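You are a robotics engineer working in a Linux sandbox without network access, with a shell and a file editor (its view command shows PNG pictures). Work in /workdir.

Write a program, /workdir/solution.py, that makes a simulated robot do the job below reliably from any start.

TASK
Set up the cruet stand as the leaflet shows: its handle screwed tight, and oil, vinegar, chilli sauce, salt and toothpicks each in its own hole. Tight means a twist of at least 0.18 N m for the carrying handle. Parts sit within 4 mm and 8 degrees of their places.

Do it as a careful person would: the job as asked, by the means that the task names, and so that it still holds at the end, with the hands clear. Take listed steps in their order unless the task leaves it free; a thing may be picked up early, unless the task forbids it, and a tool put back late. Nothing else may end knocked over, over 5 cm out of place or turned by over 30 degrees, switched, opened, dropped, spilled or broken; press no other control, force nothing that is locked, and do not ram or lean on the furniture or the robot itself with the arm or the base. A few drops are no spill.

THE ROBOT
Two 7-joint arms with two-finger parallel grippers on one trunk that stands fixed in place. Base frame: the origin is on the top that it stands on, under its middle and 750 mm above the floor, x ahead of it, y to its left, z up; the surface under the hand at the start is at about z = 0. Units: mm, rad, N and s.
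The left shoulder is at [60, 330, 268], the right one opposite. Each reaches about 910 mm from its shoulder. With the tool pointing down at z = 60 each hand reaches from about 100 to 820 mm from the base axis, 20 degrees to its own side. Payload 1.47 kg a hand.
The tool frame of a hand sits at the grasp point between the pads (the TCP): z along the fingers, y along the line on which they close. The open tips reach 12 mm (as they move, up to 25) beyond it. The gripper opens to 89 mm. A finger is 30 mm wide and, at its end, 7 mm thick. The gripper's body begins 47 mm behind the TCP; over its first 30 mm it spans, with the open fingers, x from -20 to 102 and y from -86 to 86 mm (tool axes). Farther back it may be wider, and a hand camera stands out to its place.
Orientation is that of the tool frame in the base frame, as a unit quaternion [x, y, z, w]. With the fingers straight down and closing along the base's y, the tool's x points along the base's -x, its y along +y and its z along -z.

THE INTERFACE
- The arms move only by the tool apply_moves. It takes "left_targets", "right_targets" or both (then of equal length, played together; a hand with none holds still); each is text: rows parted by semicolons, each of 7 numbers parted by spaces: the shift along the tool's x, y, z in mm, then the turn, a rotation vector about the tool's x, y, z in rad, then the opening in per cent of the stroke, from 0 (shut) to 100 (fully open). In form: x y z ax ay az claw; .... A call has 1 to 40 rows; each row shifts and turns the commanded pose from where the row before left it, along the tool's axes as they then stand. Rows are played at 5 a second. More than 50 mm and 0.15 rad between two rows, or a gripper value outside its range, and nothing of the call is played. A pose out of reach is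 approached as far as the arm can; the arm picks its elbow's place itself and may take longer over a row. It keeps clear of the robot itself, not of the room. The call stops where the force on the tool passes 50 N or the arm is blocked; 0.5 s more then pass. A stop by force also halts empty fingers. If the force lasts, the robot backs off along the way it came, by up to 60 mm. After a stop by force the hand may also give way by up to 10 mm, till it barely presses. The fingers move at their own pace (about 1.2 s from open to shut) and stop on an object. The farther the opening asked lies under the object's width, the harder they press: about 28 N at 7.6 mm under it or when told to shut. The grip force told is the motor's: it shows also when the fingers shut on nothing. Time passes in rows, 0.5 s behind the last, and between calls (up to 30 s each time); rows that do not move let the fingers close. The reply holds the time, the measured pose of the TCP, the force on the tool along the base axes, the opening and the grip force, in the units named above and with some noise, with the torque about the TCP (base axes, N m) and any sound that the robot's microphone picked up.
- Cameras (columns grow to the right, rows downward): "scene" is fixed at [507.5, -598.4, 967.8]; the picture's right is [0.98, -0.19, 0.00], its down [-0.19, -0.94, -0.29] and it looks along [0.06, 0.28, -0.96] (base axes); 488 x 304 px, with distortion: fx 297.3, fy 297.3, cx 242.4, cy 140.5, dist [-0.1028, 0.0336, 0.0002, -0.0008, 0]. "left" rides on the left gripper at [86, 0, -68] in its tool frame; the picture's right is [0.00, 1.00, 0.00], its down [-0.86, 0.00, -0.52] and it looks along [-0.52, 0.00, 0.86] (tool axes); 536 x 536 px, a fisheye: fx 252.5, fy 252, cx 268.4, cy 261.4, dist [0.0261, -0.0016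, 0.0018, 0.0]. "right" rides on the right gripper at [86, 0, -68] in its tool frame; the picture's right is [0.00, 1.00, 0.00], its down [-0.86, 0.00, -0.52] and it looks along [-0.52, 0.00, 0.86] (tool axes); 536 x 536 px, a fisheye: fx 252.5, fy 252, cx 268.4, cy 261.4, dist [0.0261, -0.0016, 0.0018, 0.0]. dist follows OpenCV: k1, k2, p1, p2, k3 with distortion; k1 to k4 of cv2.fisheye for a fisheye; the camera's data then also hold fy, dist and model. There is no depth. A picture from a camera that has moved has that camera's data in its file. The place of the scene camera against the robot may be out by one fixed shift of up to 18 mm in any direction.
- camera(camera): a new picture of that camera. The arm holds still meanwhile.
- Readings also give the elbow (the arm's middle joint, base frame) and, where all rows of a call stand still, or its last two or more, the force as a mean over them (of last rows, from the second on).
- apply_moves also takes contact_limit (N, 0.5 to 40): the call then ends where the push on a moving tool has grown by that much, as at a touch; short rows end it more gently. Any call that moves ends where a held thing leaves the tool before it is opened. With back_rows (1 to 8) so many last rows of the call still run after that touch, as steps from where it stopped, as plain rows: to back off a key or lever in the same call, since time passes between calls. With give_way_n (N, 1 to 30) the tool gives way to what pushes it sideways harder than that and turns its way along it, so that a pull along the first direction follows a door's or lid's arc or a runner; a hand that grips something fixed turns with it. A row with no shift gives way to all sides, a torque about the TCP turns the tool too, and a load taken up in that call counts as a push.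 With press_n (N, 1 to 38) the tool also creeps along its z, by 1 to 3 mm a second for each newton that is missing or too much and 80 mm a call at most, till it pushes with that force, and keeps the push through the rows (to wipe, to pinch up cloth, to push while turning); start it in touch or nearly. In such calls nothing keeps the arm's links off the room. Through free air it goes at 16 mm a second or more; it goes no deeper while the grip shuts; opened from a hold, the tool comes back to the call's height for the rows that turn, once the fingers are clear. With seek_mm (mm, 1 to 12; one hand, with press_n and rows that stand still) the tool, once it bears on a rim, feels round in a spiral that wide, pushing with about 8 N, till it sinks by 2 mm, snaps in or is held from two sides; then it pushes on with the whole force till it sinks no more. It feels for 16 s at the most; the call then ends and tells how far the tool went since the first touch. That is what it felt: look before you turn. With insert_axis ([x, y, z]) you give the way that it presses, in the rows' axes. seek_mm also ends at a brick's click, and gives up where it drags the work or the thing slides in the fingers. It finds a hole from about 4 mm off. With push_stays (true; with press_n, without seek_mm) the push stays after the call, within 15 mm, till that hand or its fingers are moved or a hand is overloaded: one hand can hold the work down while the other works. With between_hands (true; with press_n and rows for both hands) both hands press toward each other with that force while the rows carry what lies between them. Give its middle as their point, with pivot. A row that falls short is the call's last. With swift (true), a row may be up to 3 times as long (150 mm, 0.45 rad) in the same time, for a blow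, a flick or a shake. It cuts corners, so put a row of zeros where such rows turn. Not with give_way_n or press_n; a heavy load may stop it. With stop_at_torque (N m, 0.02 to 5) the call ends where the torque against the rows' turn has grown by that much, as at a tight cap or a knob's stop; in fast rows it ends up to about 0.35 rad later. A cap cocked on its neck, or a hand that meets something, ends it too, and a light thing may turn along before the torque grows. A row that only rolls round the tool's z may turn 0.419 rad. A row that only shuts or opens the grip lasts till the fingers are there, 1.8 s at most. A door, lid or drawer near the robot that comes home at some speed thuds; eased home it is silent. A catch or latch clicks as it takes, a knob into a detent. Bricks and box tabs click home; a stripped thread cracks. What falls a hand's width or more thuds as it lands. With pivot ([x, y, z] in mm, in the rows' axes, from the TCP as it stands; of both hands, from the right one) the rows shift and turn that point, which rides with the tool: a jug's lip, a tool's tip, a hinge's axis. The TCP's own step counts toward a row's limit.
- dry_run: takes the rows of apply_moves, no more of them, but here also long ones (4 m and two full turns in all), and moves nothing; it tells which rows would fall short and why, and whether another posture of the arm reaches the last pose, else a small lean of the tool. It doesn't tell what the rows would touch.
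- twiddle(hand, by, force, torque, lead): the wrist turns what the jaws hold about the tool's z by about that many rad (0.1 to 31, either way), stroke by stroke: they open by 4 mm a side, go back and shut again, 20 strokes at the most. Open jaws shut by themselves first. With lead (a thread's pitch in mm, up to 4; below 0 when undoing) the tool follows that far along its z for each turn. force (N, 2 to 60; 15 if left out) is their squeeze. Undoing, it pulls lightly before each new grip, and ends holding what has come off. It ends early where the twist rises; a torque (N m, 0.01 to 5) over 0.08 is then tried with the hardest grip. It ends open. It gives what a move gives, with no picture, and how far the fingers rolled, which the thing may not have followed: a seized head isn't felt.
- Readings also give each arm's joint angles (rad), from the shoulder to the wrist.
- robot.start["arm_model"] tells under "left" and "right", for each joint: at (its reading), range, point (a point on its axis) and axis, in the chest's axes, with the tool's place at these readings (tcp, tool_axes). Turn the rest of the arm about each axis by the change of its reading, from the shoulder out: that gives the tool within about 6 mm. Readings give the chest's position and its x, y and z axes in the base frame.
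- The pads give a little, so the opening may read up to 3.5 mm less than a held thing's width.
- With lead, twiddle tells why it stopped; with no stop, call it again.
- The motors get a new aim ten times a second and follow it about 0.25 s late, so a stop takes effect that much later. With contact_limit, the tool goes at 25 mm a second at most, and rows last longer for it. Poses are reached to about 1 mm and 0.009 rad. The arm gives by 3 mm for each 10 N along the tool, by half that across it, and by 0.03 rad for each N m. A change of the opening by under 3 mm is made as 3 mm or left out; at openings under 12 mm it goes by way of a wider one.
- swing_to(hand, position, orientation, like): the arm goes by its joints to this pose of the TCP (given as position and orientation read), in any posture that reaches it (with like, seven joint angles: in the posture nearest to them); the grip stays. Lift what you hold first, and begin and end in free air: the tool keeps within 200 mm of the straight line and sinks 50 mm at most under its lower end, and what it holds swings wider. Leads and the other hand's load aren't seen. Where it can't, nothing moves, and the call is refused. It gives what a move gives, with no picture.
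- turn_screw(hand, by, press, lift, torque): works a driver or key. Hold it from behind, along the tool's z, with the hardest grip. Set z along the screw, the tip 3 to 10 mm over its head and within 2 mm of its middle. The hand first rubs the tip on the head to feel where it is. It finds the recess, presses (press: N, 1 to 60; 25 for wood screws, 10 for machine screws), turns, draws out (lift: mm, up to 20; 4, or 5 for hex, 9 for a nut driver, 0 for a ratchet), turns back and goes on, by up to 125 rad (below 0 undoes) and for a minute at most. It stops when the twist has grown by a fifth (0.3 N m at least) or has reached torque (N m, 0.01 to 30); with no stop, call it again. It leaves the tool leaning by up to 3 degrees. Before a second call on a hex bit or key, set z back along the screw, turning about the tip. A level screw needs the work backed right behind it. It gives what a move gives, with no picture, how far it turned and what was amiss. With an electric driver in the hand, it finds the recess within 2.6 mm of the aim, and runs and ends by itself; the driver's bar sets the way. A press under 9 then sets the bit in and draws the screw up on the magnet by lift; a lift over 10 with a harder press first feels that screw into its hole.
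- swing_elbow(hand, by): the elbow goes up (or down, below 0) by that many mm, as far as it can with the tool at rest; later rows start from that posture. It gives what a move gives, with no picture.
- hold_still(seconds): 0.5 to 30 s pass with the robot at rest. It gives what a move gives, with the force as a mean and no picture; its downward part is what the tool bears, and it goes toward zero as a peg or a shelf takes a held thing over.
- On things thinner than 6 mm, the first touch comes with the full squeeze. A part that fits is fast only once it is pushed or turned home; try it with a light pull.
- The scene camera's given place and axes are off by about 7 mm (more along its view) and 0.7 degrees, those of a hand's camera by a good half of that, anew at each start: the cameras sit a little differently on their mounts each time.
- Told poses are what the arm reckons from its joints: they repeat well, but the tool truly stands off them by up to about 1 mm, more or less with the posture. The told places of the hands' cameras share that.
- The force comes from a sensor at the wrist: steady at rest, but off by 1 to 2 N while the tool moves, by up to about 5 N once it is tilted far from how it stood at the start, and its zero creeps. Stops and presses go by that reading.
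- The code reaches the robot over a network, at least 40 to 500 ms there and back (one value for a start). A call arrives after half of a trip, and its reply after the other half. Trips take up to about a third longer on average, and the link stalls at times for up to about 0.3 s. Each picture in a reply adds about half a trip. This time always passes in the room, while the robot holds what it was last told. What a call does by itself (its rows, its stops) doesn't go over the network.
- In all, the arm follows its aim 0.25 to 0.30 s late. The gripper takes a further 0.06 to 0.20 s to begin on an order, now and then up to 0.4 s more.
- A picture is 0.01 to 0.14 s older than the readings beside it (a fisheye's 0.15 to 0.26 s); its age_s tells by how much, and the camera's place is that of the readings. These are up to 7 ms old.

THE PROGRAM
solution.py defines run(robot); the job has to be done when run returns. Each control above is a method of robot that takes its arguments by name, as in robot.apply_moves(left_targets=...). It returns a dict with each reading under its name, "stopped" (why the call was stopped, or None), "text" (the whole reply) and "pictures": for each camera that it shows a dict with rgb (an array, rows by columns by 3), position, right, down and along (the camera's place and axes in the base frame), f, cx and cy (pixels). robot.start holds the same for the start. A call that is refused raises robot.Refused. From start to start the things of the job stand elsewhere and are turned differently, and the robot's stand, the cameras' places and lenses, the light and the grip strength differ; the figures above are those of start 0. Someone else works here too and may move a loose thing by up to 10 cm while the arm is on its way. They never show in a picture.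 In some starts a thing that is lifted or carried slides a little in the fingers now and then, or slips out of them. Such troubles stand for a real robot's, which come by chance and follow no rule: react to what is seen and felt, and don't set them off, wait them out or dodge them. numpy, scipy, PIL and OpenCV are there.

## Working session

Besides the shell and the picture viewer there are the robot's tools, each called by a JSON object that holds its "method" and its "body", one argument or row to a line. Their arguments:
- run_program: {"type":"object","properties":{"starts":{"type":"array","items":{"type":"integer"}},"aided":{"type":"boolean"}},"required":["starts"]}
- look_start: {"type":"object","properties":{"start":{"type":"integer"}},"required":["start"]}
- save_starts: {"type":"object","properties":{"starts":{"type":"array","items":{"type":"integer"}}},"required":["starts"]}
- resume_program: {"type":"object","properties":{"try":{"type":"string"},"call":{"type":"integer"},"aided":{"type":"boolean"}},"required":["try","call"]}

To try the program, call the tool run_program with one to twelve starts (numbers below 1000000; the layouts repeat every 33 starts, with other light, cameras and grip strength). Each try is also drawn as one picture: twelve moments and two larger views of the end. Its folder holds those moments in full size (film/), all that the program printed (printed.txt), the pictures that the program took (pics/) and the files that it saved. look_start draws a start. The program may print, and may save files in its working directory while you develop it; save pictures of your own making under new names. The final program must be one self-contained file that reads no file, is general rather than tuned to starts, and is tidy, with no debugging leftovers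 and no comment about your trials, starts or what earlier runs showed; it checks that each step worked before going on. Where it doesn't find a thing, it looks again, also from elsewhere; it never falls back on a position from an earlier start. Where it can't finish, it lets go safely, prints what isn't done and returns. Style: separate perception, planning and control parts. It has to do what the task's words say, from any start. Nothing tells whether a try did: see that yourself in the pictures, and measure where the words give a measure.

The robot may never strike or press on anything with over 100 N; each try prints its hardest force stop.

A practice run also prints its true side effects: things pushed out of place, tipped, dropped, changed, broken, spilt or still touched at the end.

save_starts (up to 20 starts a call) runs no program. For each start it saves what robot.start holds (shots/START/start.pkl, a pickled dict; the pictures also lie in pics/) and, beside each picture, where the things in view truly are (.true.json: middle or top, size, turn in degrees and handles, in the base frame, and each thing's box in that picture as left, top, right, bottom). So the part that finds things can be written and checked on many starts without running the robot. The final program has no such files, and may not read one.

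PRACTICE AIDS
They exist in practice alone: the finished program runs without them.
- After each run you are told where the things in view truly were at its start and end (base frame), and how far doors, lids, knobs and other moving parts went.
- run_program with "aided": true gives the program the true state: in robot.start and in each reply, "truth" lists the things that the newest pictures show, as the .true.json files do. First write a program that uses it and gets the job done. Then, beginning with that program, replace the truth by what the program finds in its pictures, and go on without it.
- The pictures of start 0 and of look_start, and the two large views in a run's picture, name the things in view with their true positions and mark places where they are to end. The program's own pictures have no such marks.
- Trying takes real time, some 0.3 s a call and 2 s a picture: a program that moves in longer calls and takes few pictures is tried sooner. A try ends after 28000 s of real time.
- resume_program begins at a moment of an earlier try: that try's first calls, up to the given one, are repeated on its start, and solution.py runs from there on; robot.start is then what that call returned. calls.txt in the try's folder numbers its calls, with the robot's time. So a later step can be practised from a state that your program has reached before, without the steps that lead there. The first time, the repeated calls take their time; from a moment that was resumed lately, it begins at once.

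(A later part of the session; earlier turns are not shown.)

View /workdir/tmp/m.png

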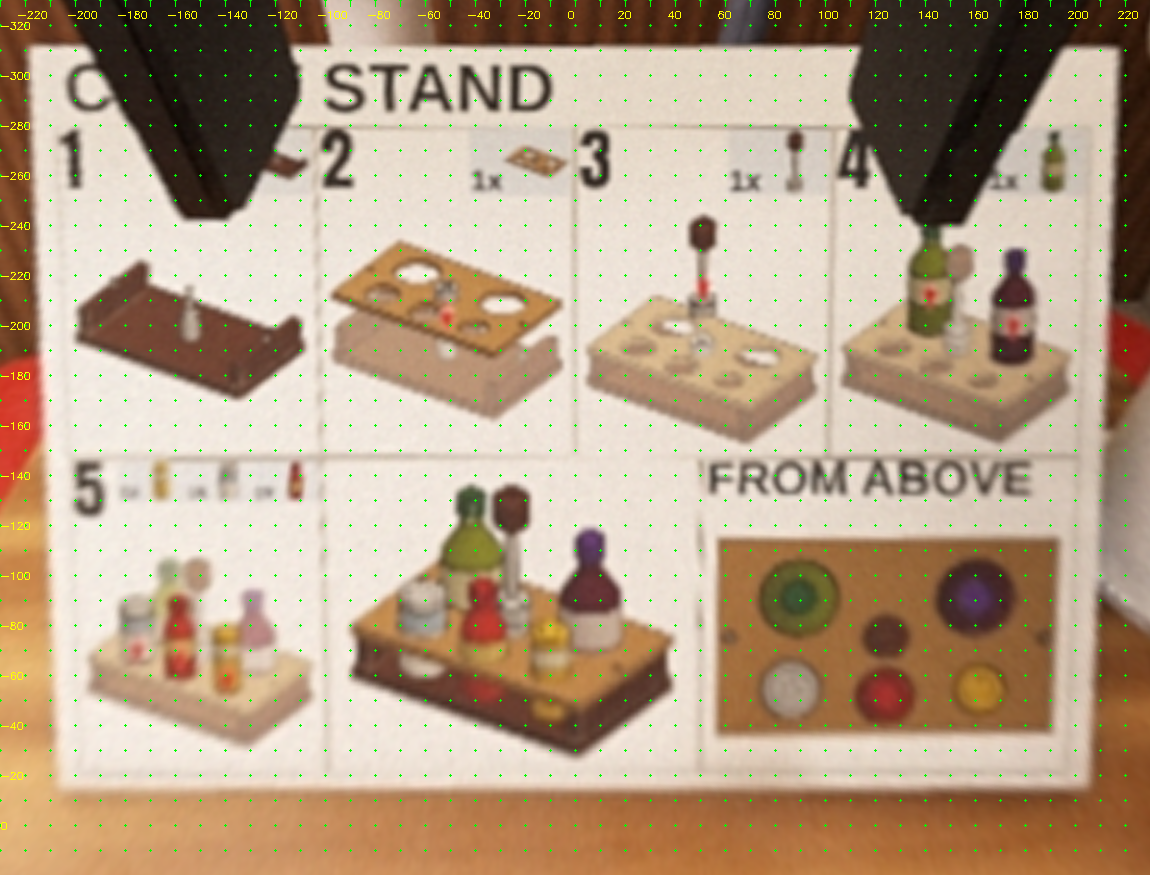

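```bash
cd /workdir; ls -la . src dev runs; cat src/10_models.py
```

```text
.:
total 44
drwxr-xr-x  9 agent agent 4096 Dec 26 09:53 .
drwxr-xr-x 22 root  root  4096 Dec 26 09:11 ..
drwxr-xr-x  2 agent agent 4096 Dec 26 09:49 dev
drwxr-xr-x  2 agent agent 4096 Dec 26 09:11 pics
drwxr-xr-x  9 agent agent 4096 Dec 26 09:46 runs
drwxr-xr-x 42 agent agent 4096 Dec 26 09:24 shots
-rw-r--r--  1 agent agent 4492 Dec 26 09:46 solution.py
drwxr-xr-x  2 agent agent 4096 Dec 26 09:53 src
drwxr-xr-x  3 agent agent 4096 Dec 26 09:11 start0
drwxr-xr-x  2 agent agent 4096 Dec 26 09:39 tmp

dev:
total 68
drwxr-xr-x 2 agent agent  4096 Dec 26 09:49 .
drwxr-xr-x 9 agent agent  4096 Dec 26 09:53 ..
-rw-r--r-- 1 agent agent  2552 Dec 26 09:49 armview.py
-rw-r--r-- 1 agent agent  2370 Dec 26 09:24 base.py
-rw-r--r-- 1 agent agent  1059 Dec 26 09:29 cam.py
-rw-r--r-- 1 agent agent   929 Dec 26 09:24 e1.py
-rw-r--r-- 1 agent agent   976 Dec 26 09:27 e2.py
-rw-r--r-- 1 agent agent  1855 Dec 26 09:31 e3.py
-rw-r--r-- 1 agent agent  2146 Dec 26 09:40 e4.py
-rw-r--r-- 1 agent agent  1296 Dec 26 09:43 e5.py
-rw-r--r-- 1 agent agent  1634 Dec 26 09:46 e6.py
-rw-r--r-- 1 agent agent 10897 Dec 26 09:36 geo.py
-rw-r--r-- 1 agent agent  2089 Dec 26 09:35 gridv.py
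-rw-r--r-- 1 agent agent   488 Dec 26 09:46 kin.py
-rw-r--r-- 1 agent agent   612 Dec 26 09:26 mont.py

runs:
total 36
drwxr-xr-x 9 agent agent 4096 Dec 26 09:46 .
drwxr-xr-x 9 agent agent 4096 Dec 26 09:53 ..
drwxr-xr-x 3 agent agent 4096 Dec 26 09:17 002_start1
drwxr-xr-x 4 agent agent 4096 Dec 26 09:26 004_start1
drwxr-xr-x 4 agent agent 4096 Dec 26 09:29 005_start1
drwxr-xr-x 4 agent agent 4096 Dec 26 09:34 006_start38
drwxr-xr-x 4 agent agent 4096 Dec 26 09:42 007_start38
drwxr-xr-x 4 agent agent 4096 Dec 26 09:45 008_start38
drwxr-xr-x 4 agent agent 4096 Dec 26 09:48 009_start11

src:
total 24
drwxr-xr-x 2 agent agent  4096 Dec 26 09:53 .
drwxr-xr-x 9 agent agent  4096 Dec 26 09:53 ..
-rw-r--r-- 1 agent agent 15749 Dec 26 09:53 10_models.py
"""Sets up the cruet stand as its leaflet shows: plate onto the base, handle screwed
tight, then oil and vinegar, then toothpicks, salt and chilli sauce into their holes.

The file has five parts: models, perception, planning, control, and the job itself.
Lengths are in mm and angles in rad; a pose is a 4 x 4 matrix in the robot's base frame.
"""
from collections import namedtuple

import cv2
import numpy as np
from scipy.spatial.transform import Rotation

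# ======================================================================================
# MODELS: poses, the shapes of the things, the shape and joints of the robot
# ======================================================================================

X, Y, Z = np.eye(3)


def pose(position=(0, 0, 0), turn=(0, 0, 0)):
    """Pose, or stack of poses, from positions and rotation vectors."""
    position, turn = np.broadcast_arrays(np.asarray(position, float), np.asarray(turn, float))
    result = np.zeros(position.shape[:-1] + (4, 4))
    rotation = Rotation.from_rotvec(turn.reshape(-1, 3).copy()).as_matrix()
    result[..., :3, :3] = rotation.reshape(position.shape[:-1] + (3, 3))
    result[..., :3, 3] = position
    result[..., 3, 3] = 1
    return result


def spin(angle, axis=Z):
    return pose(turn=np.multiply.outer(angle, axis))


def raised(frame, height):
    return pose(np.multiply.outer(height, Z)) @ frame


def inverse(frame):
    return np.linalg.inv(frame)


def place_of(frame):
    return frame[..., :3, 3]


def turn_of(frame):
    flat = Rotation.from_matrix(frame[..., :3, :3].reshape(-1, 3, 3)).as_rotvec()
    return flat.reshape(frame.shape[:-2] + (3,))


def heading(vector):
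    return np.arctan2(vector[..., 1], vector[..., 0])


def lean_of(frame):
    """Angle between a frame's z and the vertical."""
    return np.arccos(np.clip(frame[..., 2, 2], -1, 1))


def transform(frame, points):
    return np.asarray(points, float) @ np.swapaxes(frame[..., :3, :3], -1, -2) + frame[..., None, :3, 3]


def length(vectors):
    return np.sqrt(np.sum(np.square(vectors), axis=-1))


def wrapped(angle, period=2 * np.pi):
    return (angle + period / 2) % period - period / 2


def grid(*axes):
    return np.stack(np.meshgrid(*axes, indexing="ij"), -1).reshape(-1, len(axes))


def beads(start, end, radius, spacing):
    """Balls (x, y, z, radius) in a row."""
    count = int(np.ceil(length(np.subtract(end, start)) / spacing)) + 1
    return np.c_[np.linspace(start, end, count), np.full(count, radius)]


class Shape:
    """A union of boxes and turned parts, with upright bores and printed lines.

    boxes: (low corner, high corner); turned: (x, y, [(z, radius), ...]);
    bores: (x, y, radius, z of the rim); lines: (start, end).
    """

    def __init__(self, boxes=(), turned=(), bores=(), lines=()):
        self.boxes = [np.array(box, float) for box in boxes]
        self.turned = [(np.array([x, y], float), np.array(profile, float)) for x, y, profile in turned]
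        self.bores = bores
        self.round = not boxes
        corners = self.boxes + [np.array([[*(axis - p[:, 1].max()), p[0, 0]], [*(axis + p[:, 1].max()), p[-1, 0]]])
                                for axis, p in self.turned]
        self.low, self.high = np.min(np.vstack(corners), axis=0), np.max(np.vstack(corners), axis=0)
        self.middle = (self.low + self.high) / 2
        self.radius, self.height = self.high[0], self.high[2]
        self._sharp = self._sharp_edges(lines)
        self.balls = self._balls()

    def distance(self, points, reach=60.0):
        """Signed distance of points from the surface, counted up to reach."""
        result = np.full(points.shape[:-1], reach)
        near = np.all((points > self.low - reach) & (points < self.high + reach), axis=-1)
        points = points[near]
        best = np.full(len(points), reach)
        for low, high in self.boxes:
            best = np.minimum(best, self._corner(np.maximum(low - points, points - high)))
        for axis, profile in self.turned:
            out, z = length(points[:, :2] - axis), points[:, 2]
            for (z0, r0), (z1, r1) in zip(profile, profile[1:]):
                if z1 > z0:
                    beyond = np.c_[out - np.interp(z, (z0, z1), (r0, r1)), np.maximum(z0 - z, z - z1)]
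                    best = np.minimum(best, self._corner(beyond))
        for x, y, radius, _ in self.bores:
            best = np.maximum(best, radius - length(points[:, :2] - (x, y)))
        result[near] = best
        return result

    def outline(self, eye):
        """Points and directions of every edge and contour, hidden or not, as seen from eye."""
        pieces = [self._sharp]
        for axis, profile in self.turned:
            toward = eye[:2] - axis
            for (z0, r0), (z1, r1) in zip(profile, profile[1:]):
                if z1 - z0 < 3:
                    continue
                cosine = (r0 + (r1 - r0) / (z1 - z0) * (eye[2] - z0)) / (length(toward) + 1e-6)
                if abs(cosine) < 0.9:
                    for angle in heading(toward) + np.array([-1, 1]) * np.arccos(cosine):
                        out = np.array([np.cos(angle), np.sin(angle)])
                        pieces.append(self._line([*(axis + r0 * out), z0], [*(axis + r1 * out), z1], 4))
        edges = np.vstack(pieces)
        return edges[:, :3], edges[:, 3:]

    @staticmethod
    def _corner(beyond):
        return length(np.maximum(beyond, 0)) + np.minimum(beyond.max(axis=-1), 0)

    @staticmethod
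    def _line(start, end, spacing):
        along = np.subtract(end, start)
        count = max(int(length(along) / spacing), 1)
        steps = (np.arange(count)[:, None] + 0.5) / count
        return np.c_[start + steps * along, np.tile(along / length(along), (count, 1))]

    @staticmethod
    def _circle(x, y, radius, z):
        angle = np.linspace(0, 2 * np.pi, int(6 + 1.4 * radius), endpoint=False)
        cos, sin, zero = np.cos(angle), np.sin(angle), 0 * angle
        return np.c_[x + radius * cos, y + radius * sin, z + zero, -sin, cos, zero]

    def _sharp_edges(self, lines):
        segments = [tuple(np.array(end, float) for end in line) for line in lines]
        for low, high in self.boxes if not lines else ():
            corners = grid(*zip(low, high))
            segments += [(a, b) for a in corners for b in corners if np.sum(b > a) == 1 and np.all(b >= a)]
        pieces = [self._line(a, b, 7) for a, b in segments]
        pieces += [self._circle(*axis, radius, z) for axis, profile in self.turned for z, radius in profile]
        return np.vstack(pieces + [self._circle(*bore) for bore in self.bores])

    def _balls(self):
        """Balls that fill the shape, to check it for collisions while it is carried."""
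        if self.round:
            profile = self.turned[0][1]
            z = np.linspace(self.radius, self.height - 8, 9)
            return np.c_[0 * z, 0 * z, z, np.interp(z, profile[:, 0], profile[:, 1])]
        low, high = self.boxes[0]
        radius = (high[2] - low[2]) / 2
        sheet = grid(*[np.linspace(low[i] + radius, high[i] - radius, count) for i, count in enumerate((11, 7))])
        return np.c_[sheet, np.full((len(sheet), 2), radius)]


BASE, PLATE, HANDLE, LEAFLET = "base", "plate", "handle", "leaflet"
OIL, VINEGAR, CHILLI, SALT, TOOTHPICKS = "oil", "vinegar", "chilli sauce", "salt", "toothpicks"
CONDIMENTS = (OIL, VINEGAR, TOOTHPICKS, SALT, CHILLI)  # in the leaflet's order

# The leaflet's plan: where each condiment's hole lies in the plate, and its radius.
HOLES = {OIL: (-52, 24, 23.7), VINEGAR: (52, 24, 23.7), SALT: (-56, -32, 18.2),
         CHILLI: (0, -36, 17.7), TOOTHPICKS: (56, -32, 15.3)}
FLOOR_TOP, WALL_TOP, PIN_TOP, STUD_TOP = 12.0, 42.0, 50.0, 74.0
PLATE_THICKNESS, BOSS_TOP = 8.0, 20.0
LEAFLET_LEAN = 0.52

CRUET = Shape(turned=[(0, 0, [(0, 22.3), (23.5, 22.3), (68.5, 22.3), (74, 22.3), (97.5, 8.8), (108, 8.8),
                              (108, 10.8), (123.5, 10.8)])])
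SHAPES = {
    BASE: Shape(boxes=[((-99.5, -60, 0), (99.5, 60, 12)), ((87.5, -55, 12), (99, 55, 41.3)),
                       ((-99, -55, 12), (-87.5, 55, 41.3))],
                turned=[(0, 0, [(12, 8.8), (41, 8.8), (41, 3.4), (73.5, 3.4)]),
                        (-93, 0, [(41.3, 2.1), (49.5, 2.1)]), (93, 0, [(41.3, 2.1), (49.5, 2.1)])]),
    PLATE: Shape(boxes=[((-100, -60, 0), (100, 60, 8))], turned=[(0, 0, [(8, 11.8), (20, 11.8)])],
                 bores=[(*hole, 8) for hole in HOLES.values()] + [(-93, 0, 3.7, 8), (93, 0, 3.7, 8), (0, 0, 5.3, 20)]),
    HANDLE: Shape(turned=[(0, 0, [(0, 13.8), (16.3, 13.8), (16.3, 4.6), (75, 4.6), (81.5, 13.7), (104, 13.7),
                                  (110, 7)])]),
    OIL: CRUET,
    VINEGAR: CRUET,
    CHILLI: Shape(turned=[(0, 0, [(0, 16.4), (28, 16.4), (52, 16.4), (56, 16.4), (74.5, 9), (82, 9), (82, 10.8),
                                  (93.5, 10.8)])]),
    SALT: Shape(turned=[(0, 0, [(0, 17), (39.5, 17), (58, 17), (65.7, 17), (70, 12)])]),
    TOOTHPICKS: Shape(turned=[(0, 0, [(0, 14), (45, 14), (61.5, 14), (71.6, 14), (76, 9)])]),
    LEAFLET: Shape(boxes=[((-210, 0, -4), (210, 303, 0)), ((-130, 30, -70), (130, 160, 0))],
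                   lines=[((-210, 0, 0), (210, 0, 0))]),
}


def lying(name, x, y, direction):
    """Pose of a round thing on its side, with its middle over (x, y) and its top toward direction."""
    shape = SHAPES[name]
    return pose((x, y, shape.radius), direction * Z) @ spin(np.pi / 2, Y) @ pose(-shape.middle)


def middle_of(name, frame):
    return transform(frame, [SHAPES[name].middle])[..., 0, :]


FULL_OPENING = 89.0
POINTING_DOWN = spin(np.pi, Y)
CAMERA_MOUNT = pose((86, 0, -68), -0.5435 * Y)


def fingertip(opening):
    """How far the tips reach past the TCP: the fingers swing on 55 mm links."""
    return np.sqrt(55.0 ** 2 - (opening / 2 - 9.0) ** 2) - 30.0


def hand_balls(opening):
    """Balls that fill the gripper, its camera and its fingers, in the tool frame."""
    pad, tip = opening / 2, fingertip(opening)
    finger = [beads((-12, pad + 3.5, tip - 3.7), (12, pad + 3.5, tip - 3.7), 4, 6),
              beads((0, pad + 13, tip - 48), (0, pad + 36, tip - 72), 13, 12)]
    finger += [beads((-10, pad + 6.5, tip - back), (10, pad + 6.5, tip - back), 6.5, 10) for back in (13, 22, 31, 40)]
    finger = np.vstack(finger)
    return np.vstack([finger, finger * (1, -1, 1, 1),
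                      beads((-10, -41, -59), (-10, 41, -59), 13, 14), beads((17, -41, -59), (17, 41, -59), 13, 14),
                      beads((3, -28, -85), (3, 28, -85), 28, 19), beads((3, -22, -115), (3, 22, -115), 33, 22),
                      beads((0, -14, -145), (0, 14, -145), 37, 28), beads((0, -15, -170), (0, 15, -170), 40, 30),
                      beads((-45, 0, -92), (-45, 0, -110), 21, 18), beads((45, 0, -116), (68, 0, -100), 11, 12),
                      [(90, 0, -83, 24)]])


class ArmModel:
    """Joints and bulk of one arm; all methods take stacks of postures."""

    # (link, start, end, radius), from the shoulder of the right arm when it stands straight up.
    CAPSULES = [(0, (0, 0, -268), (0, 0, 0), 50), (2, (0, 78, 0), (0, 78, 120), 52), (2, (0, 40, 135), (0, 0, 135), 50),
                (3, (0, 0, 175), (0, 0, 230), 46), (3, (52, 25, 293), (52, -20, 293), 48),
                (4, (52, -62, 293), (-25, -45, 380), 46), (4, (-25, -10, 380), (-25, 0, 490), 47),
                (5, (-25, -20, 530), (-25, -65, 580), 34), (5, (-25, -62, 610), (-25, -62, 640), 38),
                (6, (-25, 10, 635), (-101, 0, 625), 48), (6, (-101, 0, 660), (-101, 0, 700), 42)]

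    def __init__(self, start, side):
        told = start["arm_model"][side]
        chest = pose(start["chest position"])
        chest[:3, :3] = np.transpose(start["chest axes"])
        self.outward = 1.0 if side == "left" else -1.0
        self.limits = np.array(told["range"], float)
        self.points = transform(chest, told["point"])
        self.axes = np.array(told["axis"]) @ chest[:3, :3].T
        self.axes /= length(self.axes)[:, None]
        self.shoulder = self.points[0].copy()
        tool = pose(told["tcp"])
        tool[:3, :3] = Rotation.from_matrix(np.transpose(told["tool_axes"])).as_matrix()
        upright = self._links(-np.array(told["at"]))
        self.points = transform(upright[:7], self.points[:, None])[:, 0]
        self.axes = np.einsum("jab,jb->ja", upright[:7, :3, :3], self.axes)
        self.upright_tool = upright[7] @ chest @ tool
        rows = [(link, beads(a, b, radius, 35)) for link, a, b, radius in self.CAPSULES]
        self.ball_link = np.concatenate([[link] * len(balls) for link, balls in rows])
        balls = np.vstack([balls for _, balls in rows])
        self.ball_centres, self.ball_radii = balls[:, :3] * (1, -self.outward, 1) + self.shoulder, balls[:, 3]

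    def _links(self, joints):
        steps = pose(turn=joints[..., None] * self.axes)
        steps[..., :3, 3] = self.points - np.einsum("...jab,jb->...ja", steps[..., :3, :3], self.points)
        links = [np.broadcast_to(np.eye(4), joints.shape[:-1] + (4, 4))]
        for joint in range(7):
            links.append(links[-1] @ steps[..., joint, :, :])
        return np.stack(links, axis=-3)

    def tool(self, joints):
        return self._links(joints)[..., 7, :, :] @ self.upright_tool

    def centres(self, joints):
        """Centres of the balls that fill the arm."""
        links = self._links(joints)[..., self.ball_link, :, :]
        return np.einsum("...kab,kb->...ka", links[..., :3, :3], self.ball_centres) + place_of(links)

    def solve(self, targets, joints, rounds=40):
        """Postures near the given ones that reach the targets, and whether they do."""
        scale = 300.0
        joints = np.array(np.broadcast_to(joints, targets.shape[:-2] + (7,)))
        for _ in range(rounds):
            links = self._links(joints)
            tool = links[..., 7, :, :] @ self.upright_tool
            error = np.concatenate([(place_of(targets) - place_of(tool)) / scale, turn_of(targets @ inverse(tool))], -1)
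            reached = length(error) < 2e-3
            if reached.all():
                break
            axes = np.einsum("...jab,jb->...ja", links[..., :7, :3, :3], self.axes)
            points = np.einsum("...jab,jb->...ja", links[..., :7, :3, :3], self.points) + links[..., :7, :3, 3]
            slope = np.concatenate([np.cross(axes, place_of(tool)[..., None, :] - points) / scale, axes], -1)
            gram = np.swapaxes(slope, -1, -2) @ slope + 2e-3 * np.eye(6)
            step = (slope @ np.linalg.solve(gram, error[..., None]))[..., 0]
            joints += step / np.maximum(1, length(step) / 0.6)[..., None]
        return joints, reached

    def slack(self, joints):
        """Distance of the tightest joint from its end."""
        return np.minimum(joints - self.limits[:, 0], self.limits[:, 1] - joints).min(axis=-1)

    def guesses(self, targets):
        """Rough postures for each target, with the elbow and shoulder in several attitudes."""
        wrist = place_of(targets) - 200 * targets[..., :3, 2] - self.shoulder
        bearing = -self.outward * heading(wrist)
        attitudes = np.array([[0.6, -0.35, -0.45, 2.0, -0.2, 1.3, 0], [1.2, -0.7, -0.95, 2.0, -0.5, 1.4, 0],
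                              [1.7, -0.5, -1.45, 2.0, -0.5, 1.3, 0], [-1.0, 0.4, 1.2, 1.9, -0.35, 1.2, 0],
                              [-1.7, 0.6, 1.9, 1.9, -0.6, 1.3, 0], [0.0, -0.2, 0.0, 2.0, 0.0, 1.2, 0]])
        joints = attitudes + np.multiply.outer(bearing, np.eye(7)[0])[:, None]
        across = (inverse(self.tool(joints)) @ targets[:, None])[..., :3, 1]
        sense = self.axes[6] @ self.upright_tool[:3, 2]
        joints[..., 6] = sense * wrapped(heading(across) - np.pi / 2)
        return joints
```

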